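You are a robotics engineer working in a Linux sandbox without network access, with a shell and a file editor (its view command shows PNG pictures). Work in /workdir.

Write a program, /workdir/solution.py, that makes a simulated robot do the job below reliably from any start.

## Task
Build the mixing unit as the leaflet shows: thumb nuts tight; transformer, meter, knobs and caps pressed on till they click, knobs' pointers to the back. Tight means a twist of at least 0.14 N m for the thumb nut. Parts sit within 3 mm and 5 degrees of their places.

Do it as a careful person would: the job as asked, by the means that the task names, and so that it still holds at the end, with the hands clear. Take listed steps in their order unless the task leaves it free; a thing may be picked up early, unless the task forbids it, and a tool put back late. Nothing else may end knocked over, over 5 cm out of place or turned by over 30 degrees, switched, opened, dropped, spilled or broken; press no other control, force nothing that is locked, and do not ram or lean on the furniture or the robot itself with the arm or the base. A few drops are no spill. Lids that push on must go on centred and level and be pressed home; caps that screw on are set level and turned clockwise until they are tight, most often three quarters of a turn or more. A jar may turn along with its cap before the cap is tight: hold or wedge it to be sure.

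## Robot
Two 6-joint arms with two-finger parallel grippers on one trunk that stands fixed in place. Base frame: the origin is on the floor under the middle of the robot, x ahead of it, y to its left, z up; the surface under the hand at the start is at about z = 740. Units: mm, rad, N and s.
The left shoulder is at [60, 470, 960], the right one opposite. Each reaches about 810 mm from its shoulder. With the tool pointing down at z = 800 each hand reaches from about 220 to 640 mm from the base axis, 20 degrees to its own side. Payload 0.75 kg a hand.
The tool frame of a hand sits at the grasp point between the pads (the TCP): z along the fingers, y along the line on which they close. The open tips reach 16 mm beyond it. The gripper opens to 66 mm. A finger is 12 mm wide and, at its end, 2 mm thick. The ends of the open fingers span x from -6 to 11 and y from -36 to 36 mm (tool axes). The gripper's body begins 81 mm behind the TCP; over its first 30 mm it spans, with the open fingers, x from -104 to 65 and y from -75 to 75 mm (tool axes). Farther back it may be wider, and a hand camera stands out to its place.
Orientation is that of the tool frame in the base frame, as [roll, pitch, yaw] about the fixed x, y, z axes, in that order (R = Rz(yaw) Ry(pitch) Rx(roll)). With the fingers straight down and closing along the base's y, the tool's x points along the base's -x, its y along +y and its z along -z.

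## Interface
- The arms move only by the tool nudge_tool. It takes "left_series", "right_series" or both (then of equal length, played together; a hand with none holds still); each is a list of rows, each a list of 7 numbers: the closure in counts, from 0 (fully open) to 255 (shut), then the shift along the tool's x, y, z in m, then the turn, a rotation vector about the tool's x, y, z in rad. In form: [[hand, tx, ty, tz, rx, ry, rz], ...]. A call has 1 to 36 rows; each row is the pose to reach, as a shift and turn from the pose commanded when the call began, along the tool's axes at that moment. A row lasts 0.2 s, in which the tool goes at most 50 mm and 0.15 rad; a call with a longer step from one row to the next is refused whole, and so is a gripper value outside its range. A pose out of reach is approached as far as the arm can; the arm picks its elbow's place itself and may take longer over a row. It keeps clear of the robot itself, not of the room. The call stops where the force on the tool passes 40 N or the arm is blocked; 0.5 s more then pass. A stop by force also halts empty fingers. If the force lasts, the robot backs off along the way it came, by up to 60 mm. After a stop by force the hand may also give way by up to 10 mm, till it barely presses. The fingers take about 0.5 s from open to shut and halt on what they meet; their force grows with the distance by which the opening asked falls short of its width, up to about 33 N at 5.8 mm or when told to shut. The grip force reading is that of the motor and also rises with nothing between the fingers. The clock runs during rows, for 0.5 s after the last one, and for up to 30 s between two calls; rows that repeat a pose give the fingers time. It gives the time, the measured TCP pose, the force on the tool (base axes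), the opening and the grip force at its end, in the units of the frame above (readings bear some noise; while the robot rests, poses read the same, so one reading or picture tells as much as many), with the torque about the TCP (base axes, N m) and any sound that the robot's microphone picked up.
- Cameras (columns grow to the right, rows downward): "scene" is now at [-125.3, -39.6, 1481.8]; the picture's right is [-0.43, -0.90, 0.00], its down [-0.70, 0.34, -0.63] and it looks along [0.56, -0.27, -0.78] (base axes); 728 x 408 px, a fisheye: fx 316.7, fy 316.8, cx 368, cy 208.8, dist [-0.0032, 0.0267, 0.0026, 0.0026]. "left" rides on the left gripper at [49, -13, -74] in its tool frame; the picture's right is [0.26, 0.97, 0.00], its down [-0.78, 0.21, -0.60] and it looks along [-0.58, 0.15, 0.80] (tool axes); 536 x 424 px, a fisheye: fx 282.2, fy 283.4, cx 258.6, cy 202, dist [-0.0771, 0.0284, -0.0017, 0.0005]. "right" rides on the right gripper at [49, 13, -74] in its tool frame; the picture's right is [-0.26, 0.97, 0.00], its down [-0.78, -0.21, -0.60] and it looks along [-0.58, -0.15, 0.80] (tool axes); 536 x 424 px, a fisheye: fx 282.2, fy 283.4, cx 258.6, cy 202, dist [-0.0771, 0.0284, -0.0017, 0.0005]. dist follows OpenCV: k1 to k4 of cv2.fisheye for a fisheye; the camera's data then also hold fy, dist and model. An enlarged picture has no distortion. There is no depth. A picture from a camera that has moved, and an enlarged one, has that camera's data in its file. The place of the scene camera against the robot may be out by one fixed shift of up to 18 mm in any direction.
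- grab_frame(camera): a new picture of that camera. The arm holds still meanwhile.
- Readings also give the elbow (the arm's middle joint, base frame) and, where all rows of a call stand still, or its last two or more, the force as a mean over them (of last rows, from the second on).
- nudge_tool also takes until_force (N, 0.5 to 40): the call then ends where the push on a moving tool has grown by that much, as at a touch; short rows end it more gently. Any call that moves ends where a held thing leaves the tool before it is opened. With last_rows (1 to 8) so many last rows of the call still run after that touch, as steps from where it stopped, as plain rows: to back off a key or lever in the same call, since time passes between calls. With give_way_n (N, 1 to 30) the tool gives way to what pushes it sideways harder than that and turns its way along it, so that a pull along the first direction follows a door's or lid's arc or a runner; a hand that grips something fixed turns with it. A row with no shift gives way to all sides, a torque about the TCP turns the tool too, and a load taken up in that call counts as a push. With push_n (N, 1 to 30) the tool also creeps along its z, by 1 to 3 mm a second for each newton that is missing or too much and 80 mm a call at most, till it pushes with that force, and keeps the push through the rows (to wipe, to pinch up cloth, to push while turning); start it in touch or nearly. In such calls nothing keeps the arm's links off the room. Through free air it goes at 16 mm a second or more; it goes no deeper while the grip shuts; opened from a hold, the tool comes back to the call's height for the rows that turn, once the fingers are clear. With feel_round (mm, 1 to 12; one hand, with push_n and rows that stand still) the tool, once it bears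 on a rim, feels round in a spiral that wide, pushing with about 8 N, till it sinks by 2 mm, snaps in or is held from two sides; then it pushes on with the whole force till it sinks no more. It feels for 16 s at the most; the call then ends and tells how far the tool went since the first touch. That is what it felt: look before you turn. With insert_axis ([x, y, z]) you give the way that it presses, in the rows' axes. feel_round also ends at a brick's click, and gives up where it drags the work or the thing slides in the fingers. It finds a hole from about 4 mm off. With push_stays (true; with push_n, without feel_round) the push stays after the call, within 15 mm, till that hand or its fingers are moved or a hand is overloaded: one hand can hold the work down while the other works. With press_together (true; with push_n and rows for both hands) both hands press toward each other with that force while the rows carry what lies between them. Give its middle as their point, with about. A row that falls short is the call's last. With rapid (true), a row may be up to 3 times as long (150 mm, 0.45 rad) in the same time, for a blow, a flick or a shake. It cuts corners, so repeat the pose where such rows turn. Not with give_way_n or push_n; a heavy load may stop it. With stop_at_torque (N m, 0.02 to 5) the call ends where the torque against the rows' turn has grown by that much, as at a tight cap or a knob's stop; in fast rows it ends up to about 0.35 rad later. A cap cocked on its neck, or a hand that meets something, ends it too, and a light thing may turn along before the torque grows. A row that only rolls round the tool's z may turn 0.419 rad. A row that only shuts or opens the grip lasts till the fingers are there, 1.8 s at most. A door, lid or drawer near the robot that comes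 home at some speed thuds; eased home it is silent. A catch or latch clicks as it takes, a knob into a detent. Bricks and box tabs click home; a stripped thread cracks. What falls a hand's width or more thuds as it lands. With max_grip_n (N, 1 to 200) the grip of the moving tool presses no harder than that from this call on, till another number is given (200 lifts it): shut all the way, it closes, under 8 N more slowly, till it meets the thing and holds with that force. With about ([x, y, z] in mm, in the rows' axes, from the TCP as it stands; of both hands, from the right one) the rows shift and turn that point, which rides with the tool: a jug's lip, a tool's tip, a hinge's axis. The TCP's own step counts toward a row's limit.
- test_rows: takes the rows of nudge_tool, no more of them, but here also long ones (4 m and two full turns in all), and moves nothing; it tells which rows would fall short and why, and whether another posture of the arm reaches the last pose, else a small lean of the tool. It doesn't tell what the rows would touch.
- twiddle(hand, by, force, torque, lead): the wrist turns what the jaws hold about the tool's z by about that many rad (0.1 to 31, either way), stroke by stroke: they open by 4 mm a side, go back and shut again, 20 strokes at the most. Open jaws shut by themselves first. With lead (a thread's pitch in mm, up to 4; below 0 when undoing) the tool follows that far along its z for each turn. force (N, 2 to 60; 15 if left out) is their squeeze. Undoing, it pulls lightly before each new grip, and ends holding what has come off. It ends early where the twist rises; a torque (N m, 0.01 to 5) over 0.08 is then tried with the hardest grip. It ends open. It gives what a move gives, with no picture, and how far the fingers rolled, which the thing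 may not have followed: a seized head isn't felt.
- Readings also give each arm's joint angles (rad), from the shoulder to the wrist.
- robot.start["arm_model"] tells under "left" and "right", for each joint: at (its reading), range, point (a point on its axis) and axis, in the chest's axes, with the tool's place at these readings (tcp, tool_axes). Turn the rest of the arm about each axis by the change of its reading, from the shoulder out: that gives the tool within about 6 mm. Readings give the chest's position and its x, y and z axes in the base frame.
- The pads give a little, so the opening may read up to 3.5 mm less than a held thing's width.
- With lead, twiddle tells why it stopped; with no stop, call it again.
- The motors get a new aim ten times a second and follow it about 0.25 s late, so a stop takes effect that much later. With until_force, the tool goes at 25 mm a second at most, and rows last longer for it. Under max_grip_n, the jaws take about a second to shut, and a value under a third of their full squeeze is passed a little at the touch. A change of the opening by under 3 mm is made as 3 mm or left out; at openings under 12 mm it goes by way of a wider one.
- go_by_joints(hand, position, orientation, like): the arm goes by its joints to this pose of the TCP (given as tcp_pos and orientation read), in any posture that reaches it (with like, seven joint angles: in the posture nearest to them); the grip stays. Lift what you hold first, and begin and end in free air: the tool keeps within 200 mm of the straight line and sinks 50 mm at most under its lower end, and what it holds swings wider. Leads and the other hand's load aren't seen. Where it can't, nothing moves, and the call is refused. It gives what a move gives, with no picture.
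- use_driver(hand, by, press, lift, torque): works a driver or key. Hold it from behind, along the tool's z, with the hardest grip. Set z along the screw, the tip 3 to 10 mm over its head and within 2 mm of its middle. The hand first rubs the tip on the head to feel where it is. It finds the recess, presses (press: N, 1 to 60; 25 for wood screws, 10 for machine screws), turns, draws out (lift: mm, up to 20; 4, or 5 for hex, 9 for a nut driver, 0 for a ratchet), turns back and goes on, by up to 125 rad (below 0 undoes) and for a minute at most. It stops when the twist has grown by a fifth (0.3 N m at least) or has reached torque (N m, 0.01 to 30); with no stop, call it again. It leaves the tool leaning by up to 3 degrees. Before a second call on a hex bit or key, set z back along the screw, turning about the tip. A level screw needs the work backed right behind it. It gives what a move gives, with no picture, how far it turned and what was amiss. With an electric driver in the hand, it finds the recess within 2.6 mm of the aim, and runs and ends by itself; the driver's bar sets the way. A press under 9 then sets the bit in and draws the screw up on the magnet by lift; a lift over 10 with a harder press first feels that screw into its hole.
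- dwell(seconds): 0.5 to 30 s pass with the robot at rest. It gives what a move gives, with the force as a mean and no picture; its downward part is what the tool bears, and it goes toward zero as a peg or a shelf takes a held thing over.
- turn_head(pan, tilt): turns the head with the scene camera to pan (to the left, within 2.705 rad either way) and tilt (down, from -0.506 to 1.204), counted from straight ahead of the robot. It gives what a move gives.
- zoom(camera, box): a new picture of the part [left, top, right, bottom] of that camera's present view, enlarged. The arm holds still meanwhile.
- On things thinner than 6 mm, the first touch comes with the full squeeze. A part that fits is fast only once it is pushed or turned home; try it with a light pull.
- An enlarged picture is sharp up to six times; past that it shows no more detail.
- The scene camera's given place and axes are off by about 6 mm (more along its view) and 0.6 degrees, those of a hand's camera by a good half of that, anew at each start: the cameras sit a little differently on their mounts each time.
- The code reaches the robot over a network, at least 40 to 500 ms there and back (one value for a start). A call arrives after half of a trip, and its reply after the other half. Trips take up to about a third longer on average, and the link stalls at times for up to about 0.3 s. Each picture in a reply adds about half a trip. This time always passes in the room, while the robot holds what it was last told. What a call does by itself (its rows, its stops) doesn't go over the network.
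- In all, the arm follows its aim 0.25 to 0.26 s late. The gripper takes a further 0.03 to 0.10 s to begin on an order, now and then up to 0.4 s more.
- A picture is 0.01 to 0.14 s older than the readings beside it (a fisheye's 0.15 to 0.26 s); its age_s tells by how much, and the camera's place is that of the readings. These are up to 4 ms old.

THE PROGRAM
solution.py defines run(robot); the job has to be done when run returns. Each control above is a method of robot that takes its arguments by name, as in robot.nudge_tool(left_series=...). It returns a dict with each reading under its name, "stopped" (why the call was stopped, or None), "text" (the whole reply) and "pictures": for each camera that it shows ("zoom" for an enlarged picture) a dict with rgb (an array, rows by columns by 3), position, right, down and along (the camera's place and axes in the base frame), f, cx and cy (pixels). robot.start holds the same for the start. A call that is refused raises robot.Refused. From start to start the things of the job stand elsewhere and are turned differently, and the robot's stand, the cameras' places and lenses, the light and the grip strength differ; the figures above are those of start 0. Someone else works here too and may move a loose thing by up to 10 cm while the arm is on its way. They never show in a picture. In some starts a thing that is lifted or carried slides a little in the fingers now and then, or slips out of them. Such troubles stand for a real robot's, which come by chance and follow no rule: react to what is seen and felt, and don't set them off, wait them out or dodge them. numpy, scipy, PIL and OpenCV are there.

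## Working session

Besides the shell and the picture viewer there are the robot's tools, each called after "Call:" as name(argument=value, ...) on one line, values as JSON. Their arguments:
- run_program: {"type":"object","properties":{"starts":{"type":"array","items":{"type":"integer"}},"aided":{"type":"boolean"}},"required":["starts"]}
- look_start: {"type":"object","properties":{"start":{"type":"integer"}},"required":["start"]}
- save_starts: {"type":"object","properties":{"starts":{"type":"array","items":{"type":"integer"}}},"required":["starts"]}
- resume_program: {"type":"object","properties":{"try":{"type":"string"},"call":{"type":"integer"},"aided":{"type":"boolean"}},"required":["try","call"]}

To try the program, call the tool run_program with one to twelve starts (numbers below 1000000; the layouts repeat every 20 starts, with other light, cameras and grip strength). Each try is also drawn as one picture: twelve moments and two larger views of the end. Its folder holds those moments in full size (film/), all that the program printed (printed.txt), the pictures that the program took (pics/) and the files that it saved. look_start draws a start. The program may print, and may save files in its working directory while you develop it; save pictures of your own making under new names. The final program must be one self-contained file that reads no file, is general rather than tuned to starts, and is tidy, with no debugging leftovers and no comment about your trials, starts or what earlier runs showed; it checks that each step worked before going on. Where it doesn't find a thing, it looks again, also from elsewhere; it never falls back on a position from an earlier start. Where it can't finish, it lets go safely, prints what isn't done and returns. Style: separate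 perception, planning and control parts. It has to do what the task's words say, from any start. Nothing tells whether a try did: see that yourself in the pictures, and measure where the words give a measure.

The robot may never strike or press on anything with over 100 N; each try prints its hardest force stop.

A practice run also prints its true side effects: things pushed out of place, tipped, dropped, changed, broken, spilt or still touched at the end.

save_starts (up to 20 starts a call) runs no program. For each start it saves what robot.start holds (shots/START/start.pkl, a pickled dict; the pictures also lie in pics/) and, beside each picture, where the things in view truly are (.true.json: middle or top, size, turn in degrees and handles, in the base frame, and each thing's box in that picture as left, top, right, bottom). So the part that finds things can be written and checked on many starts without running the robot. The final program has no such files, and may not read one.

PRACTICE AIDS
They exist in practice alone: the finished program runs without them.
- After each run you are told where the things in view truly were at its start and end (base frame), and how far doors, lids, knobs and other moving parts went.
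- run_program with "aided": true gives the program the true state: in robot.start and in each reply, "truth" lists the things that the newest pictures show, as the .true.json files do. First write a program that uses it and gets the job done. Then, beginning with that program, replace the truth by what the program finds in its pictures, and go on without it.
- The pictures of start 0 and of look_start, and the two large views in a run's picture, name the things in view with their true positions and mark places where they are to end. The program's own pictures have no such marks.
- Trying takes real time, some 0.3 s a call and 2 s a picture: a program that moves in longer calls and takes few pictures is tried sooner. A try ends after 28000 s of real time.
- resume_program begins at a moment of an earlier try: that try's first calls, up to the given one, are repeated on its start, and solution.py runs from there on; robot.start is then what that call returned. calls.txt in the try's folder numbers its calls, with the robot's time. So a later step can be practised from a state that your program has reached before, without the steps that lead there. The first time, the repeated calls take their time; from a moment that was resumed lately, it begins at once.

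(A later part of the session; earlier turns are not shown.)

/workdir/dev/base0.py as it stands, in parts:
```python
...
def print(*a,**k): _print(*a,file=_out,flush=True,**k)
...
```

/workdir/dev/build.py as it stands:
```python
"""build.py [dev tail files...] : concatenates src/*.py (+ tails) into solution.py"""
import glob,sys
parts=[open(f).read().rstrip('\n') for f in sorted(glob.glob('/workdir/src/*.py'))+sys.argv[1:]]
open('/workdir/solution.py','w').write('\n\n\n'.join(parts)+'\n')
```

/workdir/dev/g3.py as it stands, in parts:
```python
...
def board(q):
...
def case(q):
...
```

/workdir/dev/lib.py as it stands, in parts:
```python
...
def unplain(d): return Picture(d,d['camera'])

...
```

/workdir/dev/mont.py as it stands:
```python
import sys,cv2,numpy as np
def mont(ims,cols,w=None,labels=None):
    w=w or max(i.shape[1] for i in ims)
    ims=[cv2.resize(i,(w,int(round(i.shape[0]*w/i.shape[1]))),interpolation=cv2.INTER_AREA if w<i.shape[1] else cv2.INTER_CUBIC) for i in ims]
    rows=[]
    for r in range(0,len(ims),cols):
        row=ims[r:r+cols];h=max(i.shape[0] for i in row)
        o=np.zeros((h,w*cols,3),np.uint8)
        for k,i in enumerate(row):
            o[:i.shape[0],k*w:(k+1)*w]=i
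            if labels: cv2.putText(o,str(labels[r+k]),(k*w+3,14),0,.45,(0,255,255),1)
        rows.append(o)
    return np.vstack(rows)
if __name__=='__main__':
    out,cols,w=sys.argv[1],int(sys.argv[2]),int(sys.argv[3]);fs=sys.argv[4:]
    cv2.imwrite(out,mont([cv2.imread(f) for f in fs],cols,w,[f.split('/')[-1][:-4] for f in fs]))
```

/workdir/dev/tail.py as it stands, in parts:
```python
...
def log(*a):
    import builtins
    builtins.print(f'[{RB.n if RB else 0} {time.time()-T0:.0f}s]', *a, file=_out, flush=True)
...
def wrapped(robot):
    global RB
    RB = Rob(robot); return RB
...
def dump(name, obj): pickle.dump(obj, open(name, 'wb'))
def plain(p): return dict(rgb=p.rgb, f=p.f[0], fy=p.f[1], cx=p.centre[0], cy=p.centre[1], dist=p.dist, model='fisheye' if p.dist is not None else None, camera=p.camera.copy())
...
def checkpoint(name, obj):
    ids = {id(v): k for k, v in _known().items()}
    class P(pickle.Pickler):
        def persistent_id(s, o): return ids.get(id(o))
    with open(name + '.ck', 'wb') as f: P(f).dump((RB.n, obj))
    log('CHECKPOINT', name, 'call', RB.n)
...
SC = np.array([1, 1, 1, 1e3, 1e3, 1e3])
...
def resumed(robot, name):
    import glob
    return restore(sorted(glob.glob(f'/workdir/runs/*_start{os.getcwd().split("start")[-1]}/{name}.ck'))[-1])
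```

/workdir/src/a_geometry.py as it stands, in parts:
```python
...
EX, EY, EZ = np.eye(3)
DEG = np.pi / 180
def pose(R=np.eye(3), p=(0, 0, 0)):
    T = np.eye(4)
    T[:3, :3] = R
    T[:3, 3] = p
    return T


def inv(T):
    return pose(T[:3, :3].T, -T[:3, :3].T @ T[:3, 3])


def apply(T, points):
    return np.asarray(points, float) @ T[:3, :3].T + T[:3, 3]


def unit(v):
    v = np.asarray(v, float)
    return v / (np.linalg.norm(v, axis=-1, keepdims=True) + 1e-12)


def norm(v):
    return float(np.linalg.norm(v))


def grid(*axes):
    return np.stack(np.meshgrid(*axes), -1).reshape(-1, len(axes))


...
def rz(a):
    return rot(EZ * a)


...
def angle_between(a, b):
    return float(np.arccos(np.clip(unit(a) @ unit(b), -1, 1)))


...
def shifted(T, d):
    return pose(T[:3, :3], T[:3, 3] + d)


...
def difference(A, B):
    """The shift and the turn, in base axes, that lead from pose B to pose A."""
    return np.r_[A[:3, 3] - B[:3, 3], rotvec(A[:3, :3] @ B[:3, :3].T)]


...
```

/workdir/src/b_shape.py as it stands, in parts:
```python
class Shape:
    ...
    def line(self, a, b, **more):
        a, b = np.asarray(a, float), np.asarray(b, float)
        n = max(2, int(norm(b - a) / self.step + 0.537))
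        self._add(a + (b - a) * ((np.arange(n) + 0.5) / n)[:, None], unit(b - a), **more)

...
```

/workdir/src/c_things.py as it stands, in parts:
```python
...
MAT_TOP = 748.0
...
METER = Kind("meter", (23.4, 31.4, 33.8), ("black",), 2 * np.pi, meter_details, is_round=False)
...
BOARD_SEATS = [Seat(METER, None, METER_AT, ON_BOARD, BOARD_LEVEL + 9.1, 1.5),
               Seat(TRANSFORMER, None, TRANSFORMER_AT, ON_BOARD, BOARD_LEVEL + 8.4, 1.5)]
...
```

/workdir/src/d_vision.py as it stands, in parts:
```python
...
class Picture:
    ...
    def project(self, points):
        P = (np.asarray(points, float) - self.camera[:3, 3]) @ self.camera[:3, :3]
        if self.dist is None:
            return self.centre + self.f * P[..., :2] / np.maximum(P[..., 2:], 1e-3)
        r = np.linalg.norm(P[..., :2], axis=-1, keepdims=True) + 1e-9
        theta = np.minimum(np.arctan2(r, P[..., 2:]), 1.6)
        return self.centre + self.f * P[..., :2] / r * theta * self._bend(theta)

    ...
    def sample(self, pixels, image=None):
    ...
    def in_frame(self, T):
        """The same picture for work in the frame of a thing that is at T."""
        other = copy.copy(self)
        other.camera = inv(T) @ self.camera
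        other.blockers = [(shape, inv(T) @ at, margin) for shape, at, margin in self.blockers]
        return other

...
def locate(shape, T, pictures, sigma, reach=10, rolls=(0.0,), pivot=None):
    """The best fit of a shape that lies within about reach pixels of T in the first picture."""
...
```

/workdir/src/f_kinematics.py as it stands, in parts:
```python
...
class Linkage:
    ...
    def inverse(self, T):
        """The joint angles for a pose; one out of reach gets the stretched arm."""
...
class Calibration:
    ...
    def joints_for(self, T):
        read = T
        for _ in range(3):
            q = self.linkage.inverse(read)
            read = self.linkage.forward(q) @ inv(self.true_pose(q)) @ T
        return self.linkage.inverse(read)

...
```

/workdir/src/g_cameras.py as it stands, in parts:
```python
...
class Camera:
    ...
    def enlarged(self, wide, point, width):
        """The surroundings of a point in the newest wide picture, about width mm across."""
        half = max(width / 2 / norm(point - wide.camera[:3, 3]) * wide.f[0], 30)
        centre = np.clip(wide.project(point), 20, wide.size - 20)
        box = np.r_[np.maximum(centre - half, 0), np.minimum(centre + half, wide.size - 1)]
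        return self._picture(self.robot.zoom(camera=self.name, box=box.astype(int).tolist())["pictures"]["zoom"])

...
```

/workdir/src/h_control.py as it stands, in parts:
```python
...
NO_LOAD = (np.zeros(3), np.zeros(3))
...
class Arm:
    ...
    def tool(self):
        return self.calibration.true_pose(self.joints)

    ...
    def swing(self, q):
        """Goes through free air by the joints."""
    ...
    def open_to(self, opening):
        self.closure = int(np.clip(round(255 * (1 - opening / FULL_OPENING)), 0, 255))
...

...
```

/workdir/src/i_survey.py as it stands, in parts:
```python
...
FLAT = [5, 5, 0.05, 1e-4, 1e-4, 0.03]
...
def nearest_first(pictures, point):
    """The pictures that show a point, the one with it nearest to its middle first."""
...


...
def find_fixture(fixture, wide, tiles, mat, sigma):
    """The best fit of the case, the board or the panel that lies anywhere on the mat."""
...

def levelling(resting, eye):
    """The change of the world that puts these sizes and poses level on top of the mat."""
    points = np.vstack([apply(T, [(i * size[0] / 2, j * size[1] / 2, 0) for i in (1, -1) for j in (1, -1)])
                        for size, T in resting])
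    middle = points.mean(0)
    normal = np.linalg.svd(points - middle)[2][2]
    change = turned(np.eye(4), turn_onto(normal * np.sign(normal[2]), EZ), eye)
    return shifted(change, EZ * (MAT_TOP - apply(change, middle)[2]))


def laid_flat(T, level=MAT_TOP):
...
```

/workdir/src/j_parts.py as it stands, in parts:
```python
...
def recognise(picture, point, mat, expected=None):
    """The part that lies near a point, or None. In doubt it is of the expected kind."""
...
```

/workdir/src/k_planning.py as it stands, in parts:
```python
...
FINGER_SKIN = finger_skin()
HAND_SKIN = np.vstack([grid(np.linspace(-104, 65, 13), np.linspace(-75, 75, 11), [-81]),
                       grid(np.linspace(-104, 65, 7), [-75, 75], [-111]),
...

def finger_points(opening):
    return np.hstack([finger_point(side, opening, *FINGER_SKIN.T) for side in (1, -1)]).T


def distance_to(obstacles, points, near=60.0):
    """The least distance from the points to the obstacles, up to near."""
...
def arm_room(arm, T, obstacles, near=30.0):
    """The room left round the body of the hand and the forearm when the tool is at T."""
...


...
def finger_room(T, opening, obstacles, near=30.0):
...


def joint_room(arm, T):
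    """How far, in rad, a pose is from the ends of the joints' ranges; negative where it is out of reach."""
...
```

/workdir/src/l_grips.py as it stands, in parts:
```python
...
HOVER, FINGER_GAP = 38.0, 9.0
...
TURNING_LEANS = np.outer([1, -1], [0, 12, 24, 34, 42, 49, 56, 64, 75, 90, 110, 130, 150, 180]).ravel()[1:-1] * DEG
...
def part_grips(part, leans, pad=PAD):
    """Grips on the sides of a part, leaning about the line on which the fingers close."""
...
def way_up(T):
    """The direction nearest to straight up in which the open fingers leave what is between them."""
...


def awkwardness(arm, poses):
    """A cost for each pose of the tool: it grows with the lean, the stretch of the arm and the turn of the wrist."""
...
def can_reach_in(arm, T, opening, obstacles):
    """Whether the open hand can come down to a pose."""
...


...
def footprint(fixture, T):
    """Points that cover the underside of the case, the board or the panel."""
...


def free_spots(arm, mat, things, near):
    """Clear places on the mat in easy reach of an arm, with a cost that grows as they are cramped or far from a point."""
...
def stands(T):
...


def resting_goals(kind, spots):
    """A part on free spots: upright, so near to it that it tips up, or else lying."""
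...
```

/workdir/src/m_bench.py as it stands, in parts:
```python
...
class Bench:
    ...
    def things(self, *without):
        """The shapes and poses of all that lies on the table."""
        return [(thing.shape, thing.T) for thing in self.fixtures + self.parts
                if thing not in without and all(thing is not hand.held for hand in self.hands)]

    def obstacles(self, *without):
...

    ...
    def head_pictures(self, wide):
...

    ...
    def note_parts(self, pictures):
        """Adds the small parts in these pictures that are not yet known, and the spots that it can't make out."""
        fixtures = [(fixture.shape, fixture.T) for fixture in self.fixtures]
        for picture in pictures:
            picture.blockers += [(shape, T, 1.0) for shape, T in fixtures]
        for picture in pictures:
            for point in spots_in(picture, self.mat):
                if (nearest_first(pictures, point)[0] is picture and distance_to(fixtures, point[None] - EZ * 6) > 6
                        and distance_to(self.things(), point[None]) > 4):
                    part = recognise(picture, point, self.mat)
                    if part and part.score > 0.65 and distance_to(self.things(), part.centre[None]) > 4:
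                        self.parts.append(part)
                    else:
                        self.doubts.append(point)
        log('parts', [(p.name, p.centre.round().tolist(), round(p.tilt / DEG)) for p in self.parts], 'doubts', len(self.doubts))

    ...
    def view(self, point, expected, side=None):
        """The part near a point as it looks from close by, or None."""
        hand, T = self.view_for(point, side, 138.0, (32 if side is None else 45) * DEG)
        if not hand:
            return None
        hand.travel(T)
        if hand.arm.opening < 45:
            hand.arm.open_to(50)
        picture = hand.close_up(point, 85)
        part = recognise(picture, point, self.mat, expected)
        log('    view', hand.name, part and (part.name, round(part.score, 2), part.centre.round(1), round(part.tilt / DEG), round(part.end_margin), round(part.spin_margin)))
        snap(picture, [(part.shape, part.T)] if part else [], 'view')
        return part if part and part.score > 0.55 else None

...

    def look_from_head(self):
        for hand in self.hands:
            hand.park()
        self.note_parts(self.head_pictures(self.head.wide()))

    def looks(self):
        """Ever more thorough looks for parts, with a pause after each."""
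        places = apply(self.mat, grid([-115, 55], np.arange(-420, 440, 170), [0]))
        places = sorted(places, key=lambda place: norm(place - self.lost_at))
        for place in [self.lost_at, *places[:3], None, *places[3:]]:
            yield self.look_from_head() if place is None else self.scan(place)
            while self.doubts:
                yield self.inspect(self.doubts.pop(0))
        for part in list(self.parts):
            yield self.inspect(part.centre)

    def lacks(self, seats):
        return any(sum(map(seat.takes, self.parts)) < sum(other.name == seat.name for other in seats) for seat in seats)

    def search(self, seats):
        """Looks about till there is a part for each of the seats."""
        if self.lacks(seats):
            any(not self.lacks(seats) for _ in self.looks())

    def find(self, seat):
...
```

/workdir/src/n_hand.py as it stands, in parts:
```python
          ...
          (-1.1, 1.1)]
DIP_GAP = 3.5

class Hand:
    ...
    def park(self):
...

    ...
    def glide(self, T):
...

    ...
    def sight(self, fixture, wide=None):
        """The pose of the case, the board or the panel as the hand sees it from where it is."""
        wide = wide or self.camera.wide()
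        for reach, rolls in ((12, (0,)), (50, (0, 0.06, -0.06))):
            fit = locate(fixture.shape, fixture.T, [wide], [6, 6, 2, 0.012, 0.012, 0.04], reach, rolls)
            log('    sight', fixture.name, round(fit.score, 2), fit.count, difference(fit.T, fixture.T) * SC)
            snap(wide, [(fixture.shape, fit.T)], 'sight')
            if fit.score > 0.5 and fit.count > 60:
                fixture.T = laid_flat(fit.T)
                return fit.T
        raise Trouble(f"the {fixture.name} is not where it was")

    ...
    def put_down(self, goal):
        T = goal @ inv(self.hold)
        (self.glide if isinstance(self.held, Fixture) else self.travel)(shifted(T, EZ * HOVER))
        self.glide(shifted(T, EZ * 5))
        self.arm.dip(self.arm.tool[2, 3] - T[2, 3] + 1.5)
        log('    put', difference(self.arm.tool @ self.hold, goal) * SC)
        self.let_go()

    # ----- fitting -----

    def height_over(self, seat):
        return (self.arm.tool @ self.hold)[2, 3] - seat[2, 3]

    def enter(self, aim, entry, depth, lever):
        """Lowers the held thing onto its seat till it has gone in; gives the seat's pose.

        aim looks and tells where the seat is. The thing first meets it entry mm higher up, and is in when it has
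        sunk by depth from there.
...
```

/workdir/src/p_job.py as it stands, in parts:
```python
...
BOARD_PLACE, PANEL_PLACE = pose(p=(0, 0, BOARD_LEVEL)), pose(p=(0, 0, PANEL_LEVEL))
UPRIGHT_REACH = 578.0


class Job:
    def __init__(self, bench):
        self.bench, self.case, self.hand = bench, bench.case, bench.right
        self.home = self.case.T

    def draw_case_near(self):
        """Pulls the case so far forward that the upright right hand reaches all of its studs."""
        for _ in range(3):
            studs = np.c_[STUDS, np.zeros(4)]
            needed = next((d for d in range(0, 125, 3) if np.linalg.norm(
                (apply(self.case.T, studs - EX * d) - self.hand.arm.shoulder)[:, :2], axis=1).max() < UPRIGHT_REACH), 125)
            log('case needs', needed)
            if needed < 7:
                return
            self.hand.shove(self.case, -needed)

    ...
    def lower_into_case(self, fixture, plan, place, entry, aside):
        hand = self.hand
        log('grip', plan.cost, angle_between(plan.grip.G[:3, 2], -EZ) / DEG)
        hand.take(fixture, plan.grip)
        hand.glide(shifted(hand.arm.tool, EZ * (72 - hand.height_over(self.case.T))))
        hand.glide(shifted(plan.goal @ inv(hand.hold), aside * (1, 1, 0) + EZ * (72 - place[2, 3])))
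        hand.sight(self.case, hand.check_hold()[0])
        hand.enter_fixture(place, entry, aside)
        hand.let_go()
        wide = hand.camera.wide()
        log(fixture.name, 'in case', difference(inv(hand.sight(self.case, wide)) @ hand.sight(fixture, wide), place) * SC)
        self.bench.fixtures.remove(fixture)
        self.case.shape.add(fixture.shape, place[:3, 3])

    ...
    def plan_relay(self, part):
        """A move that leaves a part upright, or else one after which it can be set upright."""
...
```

View /tmp/r29.png

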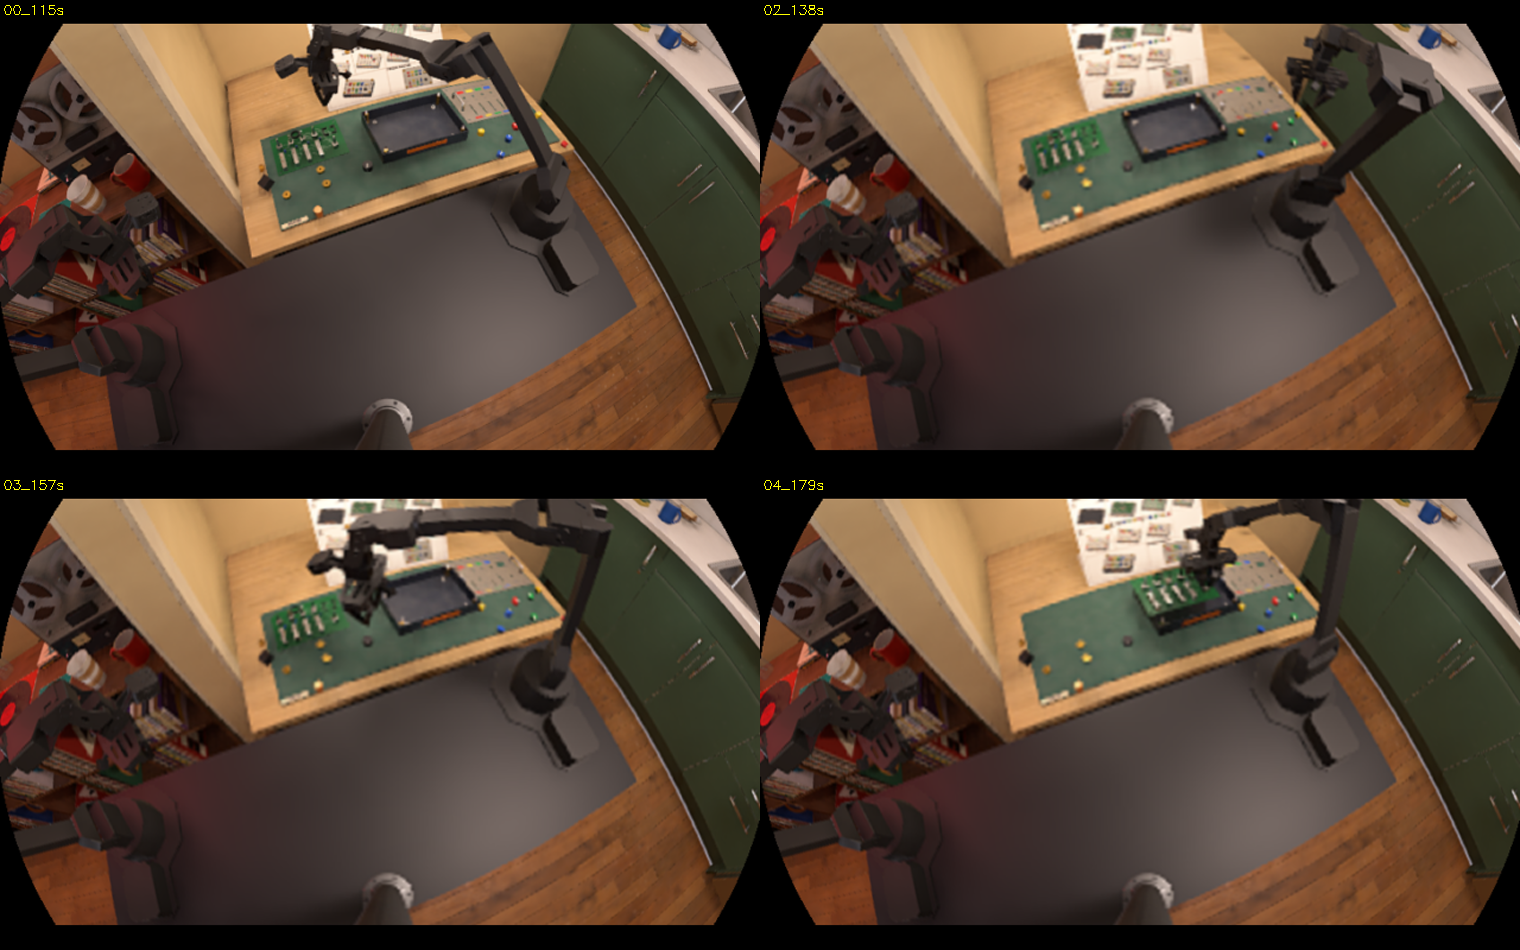

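```bash
cd /workdir && cat > dev/ed.py <<'EOF'
def sub(path, old, new, n=1):
    path='/workdir/src/'+path if '/' not in path else path
    s=open(path).read(); assert s.count(old)>=1, (path, old); open(path,'w').write(s.replace(old,new) if n==0 else s.replace(old,new,n))
def between(path, a, b, new):
    path='/workdir/src/'+path if '/' not in path else path
    s=open(path).read(); i=s.index(a); j=len(s) if b is None else s.index(b,i+1); open(path,'w').write(s[:i]+new+s[j:])
EOF
python3 - <<'EOF'
exec(open('/workdir/dev/ed.py').read())
sub('n_hand.py','if fit.score > 0.5 and fit.count > 60:','if fit.score > 0.63 and fit.count > 60:')
sub('m_bench.py','''        part = recognise(picture, point, self.mat, expected)
        log(''','''        part = recognise(picture, point, self.mat, expected)
        if part and (part.score < 0.8 or norm(part.centre - point) > 6):
            part = max(part, recognise(picture, part.centre, self.mat, expected) or part, key=lambda p: p.merit)
        log(''')
between('m_bench.py','    def look_from_head','    def looks','''    def look_from_head(self):
        """Finds the large things anew, and any parts that are not yet known."""
        for hand in self.hands:
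            if not isinstance(hand.held, Fixture):
                hand.park()
        wide = self.head.wide()
        tiles = self.head_pictures(wide)
        for fixture in self.fixtures:
            fit = self.is_held(fixture) or find_fixture(fixture, wide, tiles, self.mat, [5, 5, 0.3, 1e-3, 1e-3, 0.03])
            log('   refound', fixture.name, fit not in (True, None) and (round(fit.score, 2), difference(fit.T, fixture.T) * SC))
            if isinstance(fit, Fit) and fit.score > 0.6:
                fixture.T = laid_flat(fit.T)
        self.note_parts(tiles)

    def recover(self):
        """After a trouble: the hands back off, the table is looked over, and what they hold is put down."""
        for hand in self.hands:
            hand.back_off()
        self.look_from_head()
        for hand in self.hands:
            if hand.held:
                hand.put_aside()

''')
sub('m_bench.py','''                if thing not in without and all(thing is not hand.held for hand in self.hands)]
''','''                if thing not in without and not self.is_held(thing)]

    def is_held(self, thing):
        return any(thing is hand.held for hand in self.hands)
''')
sub('m_bench.py','fixtures = [(fixture.shape, fixture.T) for fixture in self.fixtures]','fixtures = self.things(*self.parts)')
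sub('n_hand.py','''    # ----- fitting -----
''','''    def back_off(self):
        """Rises clear of the work; with the board or the panel it returns to over where that lay."""
        arm = self.arm
        if self.held and arm.opening < self.grip.width - 4.5:
            if self.held in self.bench.parts:
                self.bench.parts.remove(self.held)
            self.held, arm.load = None, NO_LOAD
        if isinstance(self.held, Fixture):
            self.carry_to(self.held.T)
        elif not self.parked and arm.tool[2, 3] < MAT_TOP + 125:
            self.glide(shifted(arm.tool, EZ * (MAT_TOP + 125 - arm.tool[2, 3])))

    def carry_to(self, goal):
        """Carries the board or the panel over all that stands on the mat to over a pose."""
        for T in (self.arm.tool @ self.hold, goal):
            self.glide(shifted(T, EZ * (MAT_TOP + CARRY_HEIGHT - T[2, 3])) @ inv(self.hold))

    def put_aside(self):
        bench, thing = self.bench, self.held
        if isinstance(thing, Fixture):
            places = (shifted(thing.T, d) for d in sorted(grid(*[np.arange(-60, 61, 15)] * 2, [0]), key=norm))
            goal = next((T for T in places if distance_to(bench.things(), footprint(thing, T)) > 6), thing.T)
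            self.carry_to(goal)
        else:
            spots = free_spots(bench.right.arm, bench.mat, bench.things(), thing.centre)
            poses, costs = resting_goals(thing.kind, spots)(self.grip)
            costs = costs + awkwardness(self.arm, poses @ inv(self.hold))
            goal = next((poses[i] for i in np.argsort(costs) if can_reach_in(
                self.arm, poses[i] @ inv(self.hold), self.grip.width + FINGER_GAP, bench.obstacles())), thing.T)
        self.put_down(goal)

    # ----- fitting -----
''')
sub('n_hand.py','DIP_GAP = 3.5','DIP_GAP, CARRY_HEIGHT = 3.5, 72.0')
sub('p_job.py','''        hand.glide(shifted(hand.arm.tool, EZ * (72 - hand.height_over(self.case.T))))
        hand.glide(shifted(plan.goal @ inv(hand.hold), aside * (1, 1, 0) + EZ * (72 - place[2, 3])))
''','''        hand.carry_to(shifted(plan.goal, aside))
''')
sub('p_job.py','''    def draw_case_near(self):''','''    def attempt(self, step, *args):
        """Tries a step a few times; gives whether it got done."""
        for _ in range(TRIES):
            try:
                if self.troubled:
                    self.bench.recover()
                    self.troubled = False
                step(*args)
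                return True
            except (Trouble, self.bench.robot.Refused) as trouble:
                print(f"Trouble: {trouble}.")
                log('TROUBLE', trouble)
                self.troubled = True
        return False

    def draw_case_near(self):''')
sub('p_job.py','''        self.home = self.case.T
''','''        self.home = self.case.T
        self.troubled = False
''')
sub('p_job.py','UPRIGHT_REACH = 578.0','UPRIGHT_REACH = 578.0\nTRIES = 5')
EOF
cat > dev/e13.py <<'EOF'
TRIES = 2
def run(robot):
    robot = wrapped(robot); j = resumed(robot, 'found'); j.troubled = False; b = j.bench
    try:
        j.attempt(j.draw_case_near)
        assert j.attempt(j.seat_board); checkpoint('board', j)
        for seat in BOARD_SEATS:
            assert j.attempt(j.press_on, seat); checkpoint(seat.kind.name, j)
    except Exception:
        log(traceback.format_exc())
EOF
python3 dev/build.py dev/tail.py dev/e13.py
```

```text
(no output)
```

Call:
resume_program(try="017_start106", call=125, aided=true)

```text
start 106: the program ran to its end; ended at 283 s after 74 calls; force stops 0; side effects: none; picture: runs/018_start106/film.png
truly, at the start (base frame, mm): circuit board middle [534.0, -43.0, 771.0], turned -90.0 degrees; mixing unit panel middle [529.0, -648.0, 766.0], turned -90.0 degrees; copper transformer middle [296.0, -14.0, 760.0], turned 95.0 degrees; level meter middle [445.0, 99.0, 758.0], turned -153.0 degrees; gain knob middle [270.0, -790.0, 750.0], turned 113.0 degrees; fader cap middle [379.0, -658.0, 755.0], turned -107.0 degrees; thumb nut middle [424.0, -54.0, 754.0], turned 115.0 degrees; gain knob middle [389.0, -533.0, 756.0], turned -98.0 degrees; fader cap middle [404.0, -776.0, 755.0], turned 10.0 degrees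; thumb nut middle [510.0, 103.0, 750.0], turned 178.0 degrees; gain knob middle [303.0, -677.0, 756.0], turned 69.0 degrees; fader cap middle [384.0, -727.0, 755.0], turned -124.0 degrees; thumb nut middle [372.0, -57.0, 754.0], turned -65.0 degrees; gain knob middle [340.0, -604.0, 756.0], turned -128.0 degrees; fader cap middle [294.0, -544.0, 755.0], turned 129.0 degrees; thumb nut middle [381.0, 52.0, 754.0], turned 46.0 degrees
truly, at the end (base frame, mm): circuit board middle [467.0, -388.0, 783.0], turned -87.0 degrees; mixing unit panel middle [530.0, -650.0, 766.0], turned -90.0 degrees; copper transformer middle [296.0, -14.0, 760.0], turned 95.0 degrees; level meter middle [445.0, 99.0, 758.0], turned -153.0 degrees; gain knob middle [270.0, -790.0, 750.0], turned 113.0 degrees; fader cap middle [379.0, -658.0, 755.0], turned -107.0 degrees; thumb nut middle [424.0, -54.0, 754.0], turned 115.0 degrees; fader cap middle [404.0, -776.0, 755.0], turned 10.0 degrees; thumb nut middle [510.0, 103.0, 750.0], turned 178.0 degrees; gain knob middle [303.0, -677.0, 756.0], turned 69.0 degrees; fader cap middle [384.0, -727.0, 755.0], turned -124.0 degrees; thumb nut middle [372.0, -57.0, 754.0], turned -65.0 degrees; gain knob middle [340.0, -604.0, 756.0], turned -128.0 degrees; fader cap middle [294.0, -544.0, 755.0], turned 129.0 degrees; thumb nut middle [381.0, 52.0, 754.0], turned 46.0 degrees; master knob middle [386.0, -176.0, 756.0], turned 62.0 degrees
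truly, parts that move: teal mailer front wall turns from 90 (shut) to 0 (open) degrees: 0 at the start, 0 to 0 on the way, 0 at the end; teal mailer left front ear turns from 90 (shut) to 0 (open) degrees: -0 at the start, -0 to -0 on the way, -0 at the end
Trouble: the case is not where it was.
Trouble: the meter is out of reach.
Trouble: the meter is out of reach.
```

```bash
cd /workdir && cut -c1-260 $(ls -d runs/*/ | tail -1)out.txt | grep -v settle
```

```text
[125 16s] case needs 0
[125 16s] grip 0.03406397986723025 0.00011459665254114654
[129 20s]     sight board 0.76 991 [-0.1   0.21 -0.42  2.57  3.07  1.2 ]
[131 21s]     at grip [ 0.04  0.43  0.99  3.17 -1.9  -0.16]
[132 23s]     shut 15.4 15.7
[134 25s]     hold 0.75 [ 0.01 -0.09 -0.5   3.89  0.16  2.13] 15.4
[137 31s]     hold 0.75 [ 0.02 -0.   -0.05  0.17  1.23 -0.93] 15.4
[137 31s]     sight case 0.59 161 [-3.03  9.76 -0.54  1.08 -6.93 40.45]
[137 32s]     sight case 0.58 162 [-3.06  9.75 -0.47  0.63 -6.23 40.53]
[137 32s] TROUBLE the case is not where it was
[144 40s]    refound case (0.81, array([ -2.07, -39.75,   0.06,   0.94,   0.79,  42.87]))
[144 40s]    refound board False
[144 41s]    refound panel (0.33, array([  -61.58,   260.53,     0.62,     5.47,     2.41, -3101.25]))
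[144 53s] parts [('red fader cap', [383.0, -656.0, 756.0], 0), ('blue gain knob', [345.0, -602.0, 756.0], 0), ('green gain knob', [307.0, -674.0, 757.0], 0), ('blue fader cap', [299.0, -541.0, 756.0], 2), ('yellow gain knob', [394.0, -531.0, 757.0], 0), ('mast
[149 65s]     put [-1.65 -1.26  1.87 -5.29  8.45  1.54]
[151 66s] grip 0.03797150784819504 0.00011459665254114654
[154 69s]     sight board 0.76 996 [ 1.12  0.68 -2.54  7.75 -4.91  2.83]
[156 70s]     at grip [-0.37 -0.08  0.3   0.49 -2.26  0.35]
[157 72s]     shut 15.4 15.7
[159 74s]     hold 0.75 [ 0.49 -0.13 -0.93  1.79  0.65  2.15] 15.4
[162 81s]     hold 0.75 [-0.01  0.01 -0.03  0.35  1.19 -1.19] 15.4
[162 81s]     sight case 0.89 220 [ 0.04  0.21  0.12  2.72  2.24 -1.37]
[164 83s]     hold 0.77 [ 0.05  0.01 -0.05  0.96 -2.36  0.38] 15.4
[164 84s]     sight case 0.86 305 [ 0.71  0.82  0.18  2.15 -2.    2.87]
[171 90s]    dip 0 (0, 0) sunk 1.09 [ 1.5  -0.47  4.61  1.3   0.6  -3.78] [-2.5, -1.0, -0.1]
[174 93s]     hold 0.76 [ -0.22   0.07  -0.04 -22.88 -36.03  -3.63] 15.4
[174 93s]     sight case 0.86 282 [-0.12 -0.86  0.22  2.65  0.05 -3.14]
[178 98s]    dip 1 (0, 0) sunk 3.75 [-1.15  0.12  1.95 -0.03  7.37 -0.05] [0.4, -0.4, -2.1]
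[179 100s] sunk [-0.51  0.17  0.66  2.6  -0.56  2.83]
[182 102s]     sight case 0.7 587 [-0.34 -0.02 -0.06  2.49  4.65  1.07]
[182 102s]     sight board 0.74 966 [-0.11  0.06 -0.42 -3.69  3.52  2.24]
[182 102s] board in case [-0.32  0.26  0.52 -1.   -1.59  3.99]
[182 102s] CHECKPOINT board call 182
[187 106s]     view left ('meter', 0.95, array([452.9, 100. , 757.2]), 107, 0, 0)
[192 111s]     view left ('meter', 0.89, array([451.2, 100. , 756.4]), 107, 45, 0)
[192 111s] TROUBLE the meter is out of reach
[199 117s]    refound case (0.84, array([-0.26, -0.12,  0.07,  0.98,  1.52,  1.68]))
[199 118s]    refound panel (0.49, array([  -58.87,   260.12,    -0.82,    -7.27,     0.47, -3100.42]))
[199 122s] parts [('red fader cap', [383.0, -656.0, 756.0], 0), ('blue gain knob', [345.0, -602.0, 756.0], 0), ('green gain knob', [307.0, -674.0, 757.0], 0), ('blue fader cap', [299.0, -541.0, 756.0], 2), ('yellow gain knob', [394.0, -531.0, 757.0], 0), ('mas
[199 123s] TROUBLE the meter is out of reach
[199 123s] Traceback (most recent call last):
  File "solution.py", line 2438, in run
    assert j.attempt(j.press_on, seat); checkpoint(seat.kind.name, j)
           ~~~~~~~~~^^^^^^^^^^^^^^^^^^
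AssertionError
```

```bash
cd /workdir && sed -n '/^\[164/,/^\[179/p' runs/018_start106/out.txt | cut -c1-200; cat >> dev/lib.py <<'EOF'
class NoRobot:
    class Refused(Exception): pass
def load(path):
    d={k:v for k,v in globals().items() if isinstance(v,type) or k.isupper()}; d['ROBOT']=NoRobot()
    class U(pickle.Unpickler):
        def persistent_load(s,k): return d[k]
    return U(open('/workdir/runs/'+path,'rb')).load()[1]
def lean(T): return round(angle_between(T[:3,2],-EZ)/DEG)
EOF
cat > dev/p6.py <<'EOF'
exec(open('/workdir/dev/lib.py').read())
j=load('018_start106/board.ck'); b=j.bench
part=[p for p in b.parts if p.kind is METER][0]; print(part.T, apply(inv(b.mat),part.centre), b.left.arm.shoulder)
arm=b.left.arm; ob=b.obstacles()
for g in part_grips(part,TURNING_LEANS):
    T=part.T@g.G; c=awkwardness(arm,T[None])[0]
    if np.isfinite(c) and g.cost<.3:
        P=[shifted(T,way_up(T)*h) for h in (0,12,HOVER)]
        print(round(g.yaw/DEG),lean(T),round(c,2),g.width,'joint',np.array([joint_room(arm,p) for p in P]),'finger',np.array([finger_room(p,g.width+8,ob) for p in P]),'arm',np.array([arm_room(arm,p,ob) for p in P]), T[:3,2], T[:3,0])
EOF
python3 dev/p6.py
```

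```text
[164 83s]     hold 0.77 [ 0.05  0.01 -0.05  0.96 -2.36  0.38] 15.4
[164 84s]     sight case 0.86 305 [ 0.71  0.82  0.18  2.15 -2.    2.87]
[165 85s]       settle [ 0.36 -0.49  0.28 -0.15 -0.28 -0.36] [ 0.   -2.64  0.   -2.92  0.    5.58]
[166 86s]       settle [-0.88  0.47 -0.17  0.01  0.    0.42] [ 0.    0.    0.    2.17  0.   -7.66]
[167 87s]       settle [-0.98  0.47 -0.24  0.01  0.    0.42] [ 0.    1.61  0.    2.32  0.   -8.14]
[168 87s]       settle [-0.6   0.06 -0.1   0.    0.01 -0.24] [0.   0.   0.   0.   2.81 0.  ]
[169 88s]       settle [ 0.93  0.12 -0.05  0.03 -0.43 -0.03] [ 0.    0.    0.    0.   -4.82  0.  ]
[171 90s]    dip 0 (0, 0) sunk 1.09 [ 1.5  -0.47  4.61  1.3   0.6  -3.78] [-2.5, -1.0, -0.1]
[174 93s]     hold 0.76 [ -0.22   0.07  -0.04 -22.88 -36.03  -3.63] 15.4
[174 93s]     sight case 0.86 282 [-0.12 -0.86  0.22  2.65  0.05 -3.14]
[175 94s]       settle [-0.61 -0.74 -0.28 -0.16  0.17  0.22] [ 0.    1.54  0.   -5.51  0.    0.  ]
[176 95s]       settle [-1.09 -0.1  -0.03  0.06  0.18  0.01] [0.   0.   0.   0.   5.25 0.  ]
[177 96s]       settle [-0.3   0.02 -0.03  0.07  0.02  0.11] [ 0.   0.   0.   0.   0.  -1.9]
[178 98s]    dip 1 (0, 0) sunk 3.75 [-1.15  0.12  1.95 -0.03  7.37 -0.05] [0.4, -0.4, -2.1]
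[179 100s] sunk [-0.51  0.17  0.66  2.6  -0.56  2.83]
[[ -0.04   0.88   0.48 444.15]
 [ -0.35   0.43  -0.83 113.21]
 [ -0.94  -0.2    0.29 754.64]
 [  0.     0.     0.     1.  ]] [-14.41 445.73  11.49] [ 56.08 473.44 960.02]
0 14 0.73 31.4 joint [ 0.01  0.02 -2.43] finger [ 3.98  3.98 19.41] arm [9.14 7.54 4.03] [-0.24  0.05 -0.97] [-0.41  0.9   0.15]
0 12 0.13 31.4 joint [0.22 0.24 0.27] finger [ 3.98  3.98 19.97] arm [-4.42 -6.18 -9.93] [-0.16 -0.12 -0.98] [-0.45  0.89 -0.03]
0 12 0.13 31.4 joint [0.23 0.24 0.27] finger [ 3.98  3.98 22.05] arm [ -4.78  -6.54 -10.28] [-0.16 -0.12 -0.98] [-0.45  0.89 -0.03]
0 20 0.28 31.4 joint [0.38 0.4  0.44] finger [ 3.98  3.98 21.02] arm [-23.18 -24.76 -27.78] [-0.04 -0.35 -0.94] [-0.48  0.83 -0.29]
0 20 0.28 31.4 joint [0.39 0.41 0.45] finger [ 3.98  3.98 23.18] arm [-23.92 -25.52 -28.54] [-0.04 -0.35 -0.94] [-0.48  0.83 -0.29]
0 38 0.85 31.4 joint [0.21 0.22 0.26] finger [ 3.98  3.98 19.45] arm [-39.41 -40.46 -42.76] [ 0.13 -0.61 -0.78] [-0.46  0.66 -0.59]
0 38 0.85 31.4 joint [0.21 0.22 0.26] finger [ 3.98  3.98 21.04] arm [-40.74 -41.8  -44.09] [ 0.13 -0.61 -0.78] [-0.46  0.66 -0.59]
180 14 0.82 31.4 joint [0.06 0.07 0.08] finger [ 3.98  3.98 19.1 ] arm [-13.65 -14.7  -17.  ] [-0.24  0.05 -0.97] [ 0.41 -0.9  -0.15]
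180 14 0.84 31.4 joint [0.06 0.07 0.08] finger [ 3.98  3.99 21.04] arm [-13.53 -14.59 -16.88] [-0.24  0.05 -0.97] [ 0.41 -0.9  -0.15]
180 12 0.33 31.4 joint [0.25 0.26 0.26] finger [ 3.98  3.98 19.79] arm [-32.81 -33.87 -36.16] [-0.16 -0.12 -0.98] [ 0.45 -0.89  0.03]
180 12 0.33 31.4 joint [0.25 0.26 0.26] finger [ 3.98  3.98 21.88] arm [-33.07 -34.13 -36.42] [-0.16 -0.12 -0.98] [ 0.45 -0.89  0.03]
180 20 0.48 31.4 joint [0.39 0.41 0.44] finger [ 3.98  3.98 21.02] arm [-39.73 -41.85 -46.43] [-0.04 -0.35 -0.94] [ 0.48 -0.83  0.29]
180 20 0.48 31.4 joint [0.4  0.42 0.44] finger [ 3.98  3.98 23.18] arm [-39.81 -41.93 -46.51] [-0.04 -0.35 -0.94] [ 0.48 -0.83  0.29]
180 38 1.04 31.4 joint [0.2  0.21 0.25] finger [ 3.98  3.98 16.46] arm [-33.8  -35.92 -40.5 ] [ 0.13 -0.61 -0.78] [ 0.46 -0.66  0.59]
180 38 1.04 31.4 joint [0.2  0.22 0.25] finger [ 3.98  3.98 15.12] arm [-33.61 -35.64 -40.22] [ 0.13 -0.61 -0.78] [ 0.46 -0.66  0.59]
```

```bash
cd /workdir && cat > dev/e14.py <<'EOF'
def run(robot):
    robot = wrapped(robot); j = resumed(robot, 'board'); b = j.bench
    hand = b.right; arm = hand.arm
    hand.back_off(); hand.park()
    eye = b.head.wide().camera[:3, 3]
    P = np.array([230., -230, 1130]); v = unit(P - eye)
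    out = []
    z = unit(np.cross(np.cross(v, -EZ), v))
    Rs = [np.c_[np.cross(np.cross(z, v), z), np.cross(z, v), z] @ rz(a) for a in (np.pi / 2, np.pi)]
    y = unit(np.cross(EZ, v)); Rs += [np.c_[np.cross(y, v), y, v]]
    y = unit(np.cross(EZ, v)); zz = unit(np.array([-.3, .6, -.2])); 
    for R in Rs:
        T = pose(R, P + R[:, 2] * 90)
        log(joint_room(arm, T), arm.linkage.inverse(T))
        try:
            arm.swing(arm.calibration.joints_for(T)); arm.open_to(40)
        except Exception as e: log(e); continue
        w = b.head.wide(); p = b.head.enlarged(w, apply(arm.tool, (0, 0, -100)), 330)
        out.append(plain(p.in_frame(arm.tool)))
    dump('keep.pkl', out)
EOF
python3 dev/build.py dev/tail.py dev/e14.py
```

```text
(no output)
```

Call:
resume_program(try="018_start106", call=182, aided=true)

```text
start 106: the program ran to its end; ended at 281 s after 15 calls; force stops 0; side effects: none; picture: runs/019_start106/film.png
truly, at the start (base frame, mm): circuit board middle [534.0, -43.0, 771.0], turned -90.0 degrees; mixing unit panel middle [529.0, -648.0, 766.0], turned -90.0 degrees; copper transformer middle [296.0, -14.0, 760.0], turned 95.0 degrees; level meter middle [445.0, 99.0, 758.0], turned -153.0 degrees; gain knob middle [270.0, -790.0, 750.0], turned 113.0 degrees; fader cap middle [379.0, -658.0, 755.0], turned -107.0 degrees; thumb nut middle [424.0, -54.0, 754.0], turned 115.0 degrees; gain knob middle [389.0, -533.0, 756.0], turned -98.0 degrees; fader cap middle [404.0, -776.0, 755.0], turned 10.0 degrees; thumb nut middle [510.0, 103.0, 750.0], turned 178.0 degrees; gain knob middle [303.0, -677.0, 756.0], turned 69.0 degrees; fader cap middle [384.0, -727.0, 755.0], turned -124.0 degrees; thumb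 nut middle [372.0, -57.0, 754.0], turned -65.0 degrees; gain knob middle [340.0, -604.0, 756.0], turned -128.0 degrees; fader cap middle [294.0, -544.0, 755.0], turned 129.0 degrees; thumb nut middle [381.0, 52.0, 754.0], turned 46.0 degrees
truly, at the end (base frame, mm): circuit board middle [467.0, -388.0, 783.0], turned -87.0 degrees; mixing unit panel middle [530.0, -650.0, 766.0], turned -90.0 degrees; copper transformer middle [296.0, -14.0, 760.0], turned 95.0 degrees; level meter middle [445.0, 99.0, 758.0], turned -153.0 degrees; gain knob middle [270.0, -790.0, 750.0], turned 113.0 degrees; fader cap middle [379.0, -658.0, 755.0], turned -107.0 degrees; thumb nut middle [424.0, -54.0, 754.0], turned 115.0 degrees; gain knob middle [389.0, -533.0, 756.0], turned -98.0 degrees; fader cap middle [404.0, -776.0, 755.0], turned 10.0 degrees; gain knob middle [303.0, -677.0, 756.0], turned 69.0 degrees; fader cap middle [384.0, -727.0, 755.0], turned -124.0 degrees; thumb nut middle [372.0, -57.0, 754.0], turned -65.0 degrees; gain knob middle [340.0, -604.0, 756.0], turned -128.0 degrees; fader cap middle [294.0, -544.0, 755.0], turned 129.0 degrees; thumb nut middle [381.0, 52.0, 754.0], turned 46.0 degrees; master knob middle [386.0, -176.0, 756.0], turned 62.0 degrees
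```

```bash
cd /workdir && d=$(ls -d runs/*/ | tail -1); cut -c1-200 ${d}out.txt; cat > dev/p7.py <<'EOF'
exec(open('/workdir/dev/lib.py').read())
ims=[]
for d in pickle.load(open(sys.argv[1],'rb')):
    p=unplain(d); e=p.camera[:3,3]; k=int(np.abs(e).argmax()); print(e)
    a=np.arange(-150,150,.6); ax=[i for i in range(3) if i!=k]
    P=np.zeros((500,500,3)); P[...,2]=-100; P[...,ax[0]]+=a[None,:]; P[...,ax[1]]+=a[:,None]
    im=(np.sqrt(p.sample(p.project(P))/255)*255).clip(0,255).astype(np.uint8)[...,::-1].copy()
    for v in range(-150,150,50):
        u=int((v+150)/.6); cv2.line(im,(u,0),(u,500),(255,0,255),1); cv2.line(im,(0,u),(500,u),(255,0,255),1)
        cv2.putText(im,'xyz'[ax[0]]+str(v),(u+2,12),0,.4,(0,255,255),1); cv2.putText(im,'xyz'[ax[1]]+str(v-100*(ax[1]==2)),(2,u+24),0,.4,(0,255,255),1)
    ims.append(im)
cv2.imwrite('/tmp/r30.png',np.hstack(ims))
EOF
python3 dev/p7.py ${d}keep.pkl
```

```text
[185 72s] 0.47541669914921847 [ 0.74 -0.15  1.89  0.61  1.64 -0.36]
[189 76s] 0.47541669914921847 [ 0.74 -0.15  1.89  0.61  1.64  1.21]
[193 78s] 0.48795156042654575 [ 1.25 -0.18  1.98 -0.9   1.57  1.87]
[ -2.76 532.66 -92.26]
[532.9    4.35 -93.43]
[   1.98    0.07 -623.45]
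```

View /tmp/r30.png

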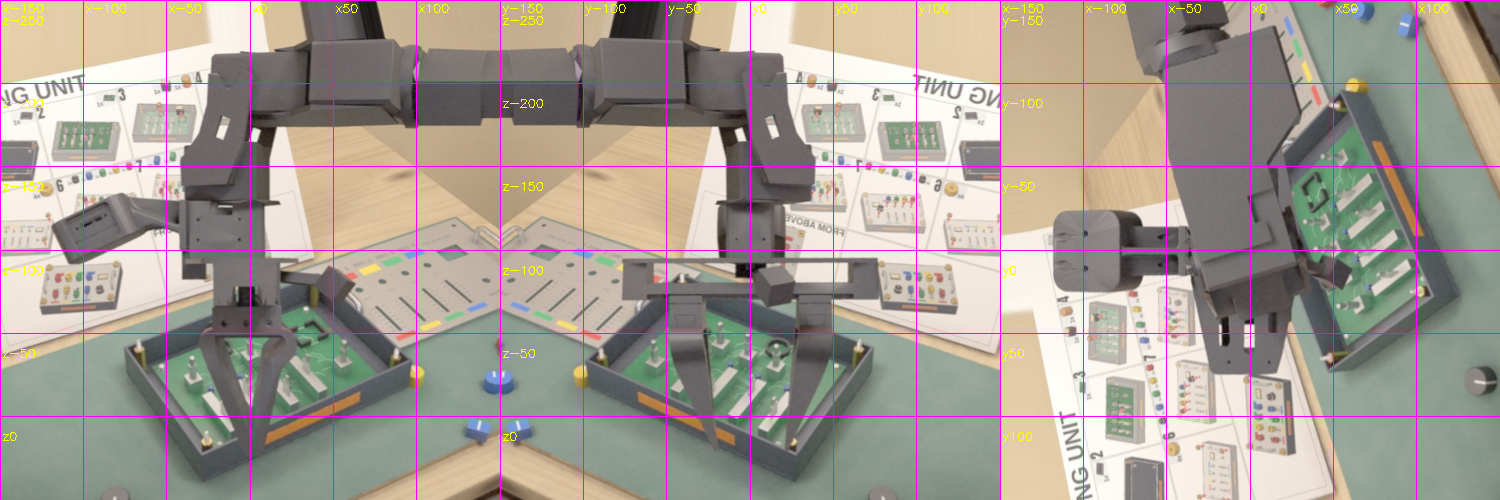

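```bash
cd /workdir && python3 - <<'EOF'
exec(open('/workdir/dev/ed.py').read())
between('k_planning.py','HAND_SKIN = ','\n\ndef finger_points','''RAIL = grid([-26, 0, 26], np.linspace(-76, 76, 11), [-73, -103])
BRACKET = grid(np.linspace(-121, -40, 6), [-26, 0, 26], [-93, -116, -140])
CAMERA = grid([45, 65], [-27, 0, 27], [-68, -97])
HAND_SKIN = np.vstack([RAIL, BRACKET, CAMERA])
''')
sub('m_bench.py','''            fit = self.is_held(fixture) or find_fixture(fixture, wide, tiles, self.mat, [5, 5, 0.3, 1e-3, 1e-3, 0.03])
            log('   refound', fixture.name, fit not in (True, None) and (round(fit.score, 2), difference(fit.T, fixture.T) * SC))
            if isinstance(fit, Fit) and fit.score > 0.6:
                fixture.T = laid_flat(fit.T)
''','''            if not self.is_held(fixture):
                fit = refind_fixture(fixture, wide, tiles, self.mat)
                log('   refound', fixture.name, round(fit.score, 2), difference(fit.T, fixture.T) * SC)
                fixture.T = laid_flat(fit.T) if fit.score > 0.6 else fixture.T
''')
sub('i_survey.py','def levelling(','''def refind_fixture(fixture, wide, tiles, mat):
    """The fit of the case, the board or the panel where it was, or else wherever it is now."""
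    def fit_at(T):
        return locate(fixture.shape, T, nearest_first(tiles, T[:3, 3]) or [wide], FLAT, 16)

    fits = [fit_at(fixture.T)]
    if fits[0].score < 0.75:
        fits += [fit_at(shifted(fixture.T, d)) for d in grid(*[np.arange(-100, 101, 20)] * 2, [0]) if norm(d) < 115]
        fits += filter(None, [find_fixture(fixture, wide, tiles, mat, FLAT)])
    return max(fits, key=lambda fit: fit.score)


def levelling(''')
EOF
cat > dev/p6.py <<'EOF'
exec(open('/workdir/dev/lib.py').read())
j=load('018_start106/board.ck'); b=j.bench
part=[p for p in b.parts if p.kind is METER][0]
for n in range(3):
    t=time.time(); p=j.plan_relay(part); print(p.hand,p.cost,lean(part.T@p.grip.G),lean(p.goal@p.grip.G),p.goal[:3,2:].T,time.time()-t)
    part.T=p.goal
    if stands(p.goal): break
EOF
python3 dev/p6.py
```

```text
Traceback (most recent call last):
  File "/workdir/dev/p6.py", line 5, in <module>
    t=time.time(); p=j.plan_relay(part); print(p.hand,p.cost,lean(part.T@p.grip.G),lean(p.goal@p.grip.G),p.goal[:3,2:].T,time.time()-t)
                     ~~~~~~~~~~~~^^^^^^
  File "/workdir/src/p_job.py", line 123, in plan_relay
    raise Trouble(f"the {part.name} is out of reach")
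Trouble: the meter is out of reach
```

```bash
cd /workdir && cat > dev/p6.py <<'EOF'
exec(open('/workdir/dev/lib.py').read())
j=load('018_start106/board.ck'); b=j.bench
part=[p for p in b.parts if p.kind is METER][0]; print(part.T, apply(inv(b.mat),part.centre), b.left.arm.shoulder)
arm=b.left.arm; ob=b.obstacles()
for g in part_grips(part,TURNING_LEANS):
    T=part.T@g.G; c=awkwardness(arm,T[None])[0]
    if np.isfinite(c) and g.cost<.26:
        P=[shifted(T,way_up(T)*h) for h in (0,12,HOVER)]
        print(round(g.yaw/DEG),lean(T),round(c,2),g.width,'joint',np.array([joint_room(arm,p) for p in P]),'finger',np.array([finger_room(p,g.width+8,ob) for p in P]),'arm',np.array([arm_room(arm,p,ob) for p in P]), round(distance_to(ob,apply(T,HAND_SKIN))), T[:3,2], T[:3,0])
EOF
python3 dev/p6.py; python3 dev/mont.py /tmp/r31.png 2 600 runs/018_start106/ov/0187_view.jpg runs/018_start106/ov/0192_view.jpg
```

```text
[[ -0.04   0.88   0.48 444.15]
 [ -0.35   0.43  -0.83 113.21]
 [ -0.94  -0.2    0.29 754.64]
 [  0.     0.     0.     1.  ]] [-14.41 445.73  11.49] [ 56.08 473.44 960.02]
0 14 0.73 31.4 joint [ 0.01  0.02 -2.43] finger [ 3.98  3.98 19.41] arm [9.14 7.54 4.03] 47 [-0.24  0.05 -0.97] [-0.41  0.9   0.15]
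0 12 0.13 31.4 joint [0.22 0.24 0.27] finger [ 3.98  3.98 19.97] arm [-4.42 -6.18 -9.93] 30 [-0.16 -0.12 -0.98] [-0.45  0.89 -0.03]
0 20 0.28 31.4 joint [0.38 0.4  0.44] finger [ 3.98  3.98 21.02] arm [-23.18 -24.76 -27.78] 9 [-0.04 -0.35 -0.94] [-0.48  0.83 -0.29]
0 38 0.85 31.4 joint [0.21 0.22 0.26] finger [ 3.98  3.98 19.45] arm [-35.75 -37.86 -42.44] -9 [ 0.13 -0.61 -0.78] [-0.46  0.66 -0.59]
180 14 0.82 31.4 joint [0.06 0.07 0.08] finger [ 3.98  3.98 19.1 ] arm [ -6.77  -7.83 -10.12] -7 [-0.24  0.05 -0.97] [ 0.41 -0.9  -0.15]
180 12 0.33 31.4 joint [0.25 0.26 0.26] finger [ 3.98  3.98 19.79] arm [-15.49 -16.55 -18.84] -15 [-0.16 -0.12 -0.98] [ 0.45 -0.89  0.03]
180 20 0.48 31.4 joint [0.39 0.41 0.44] finger [ 3.98  3.98 21.02] arm [-26.52 -28.39 -32.18] -13 [-0.04 -0.35 -0.94] [ 0.48 -0.83  0.29]
180 38 1.04 31.4 joint [0.2  0.21 0.25] finger [ 3.98  3.98 16.46] arm [-32.97 -35.08 -39.66] -13 [ 0.13 -0.61 -0.78] [ 0.46 -0.66  0.59]
```

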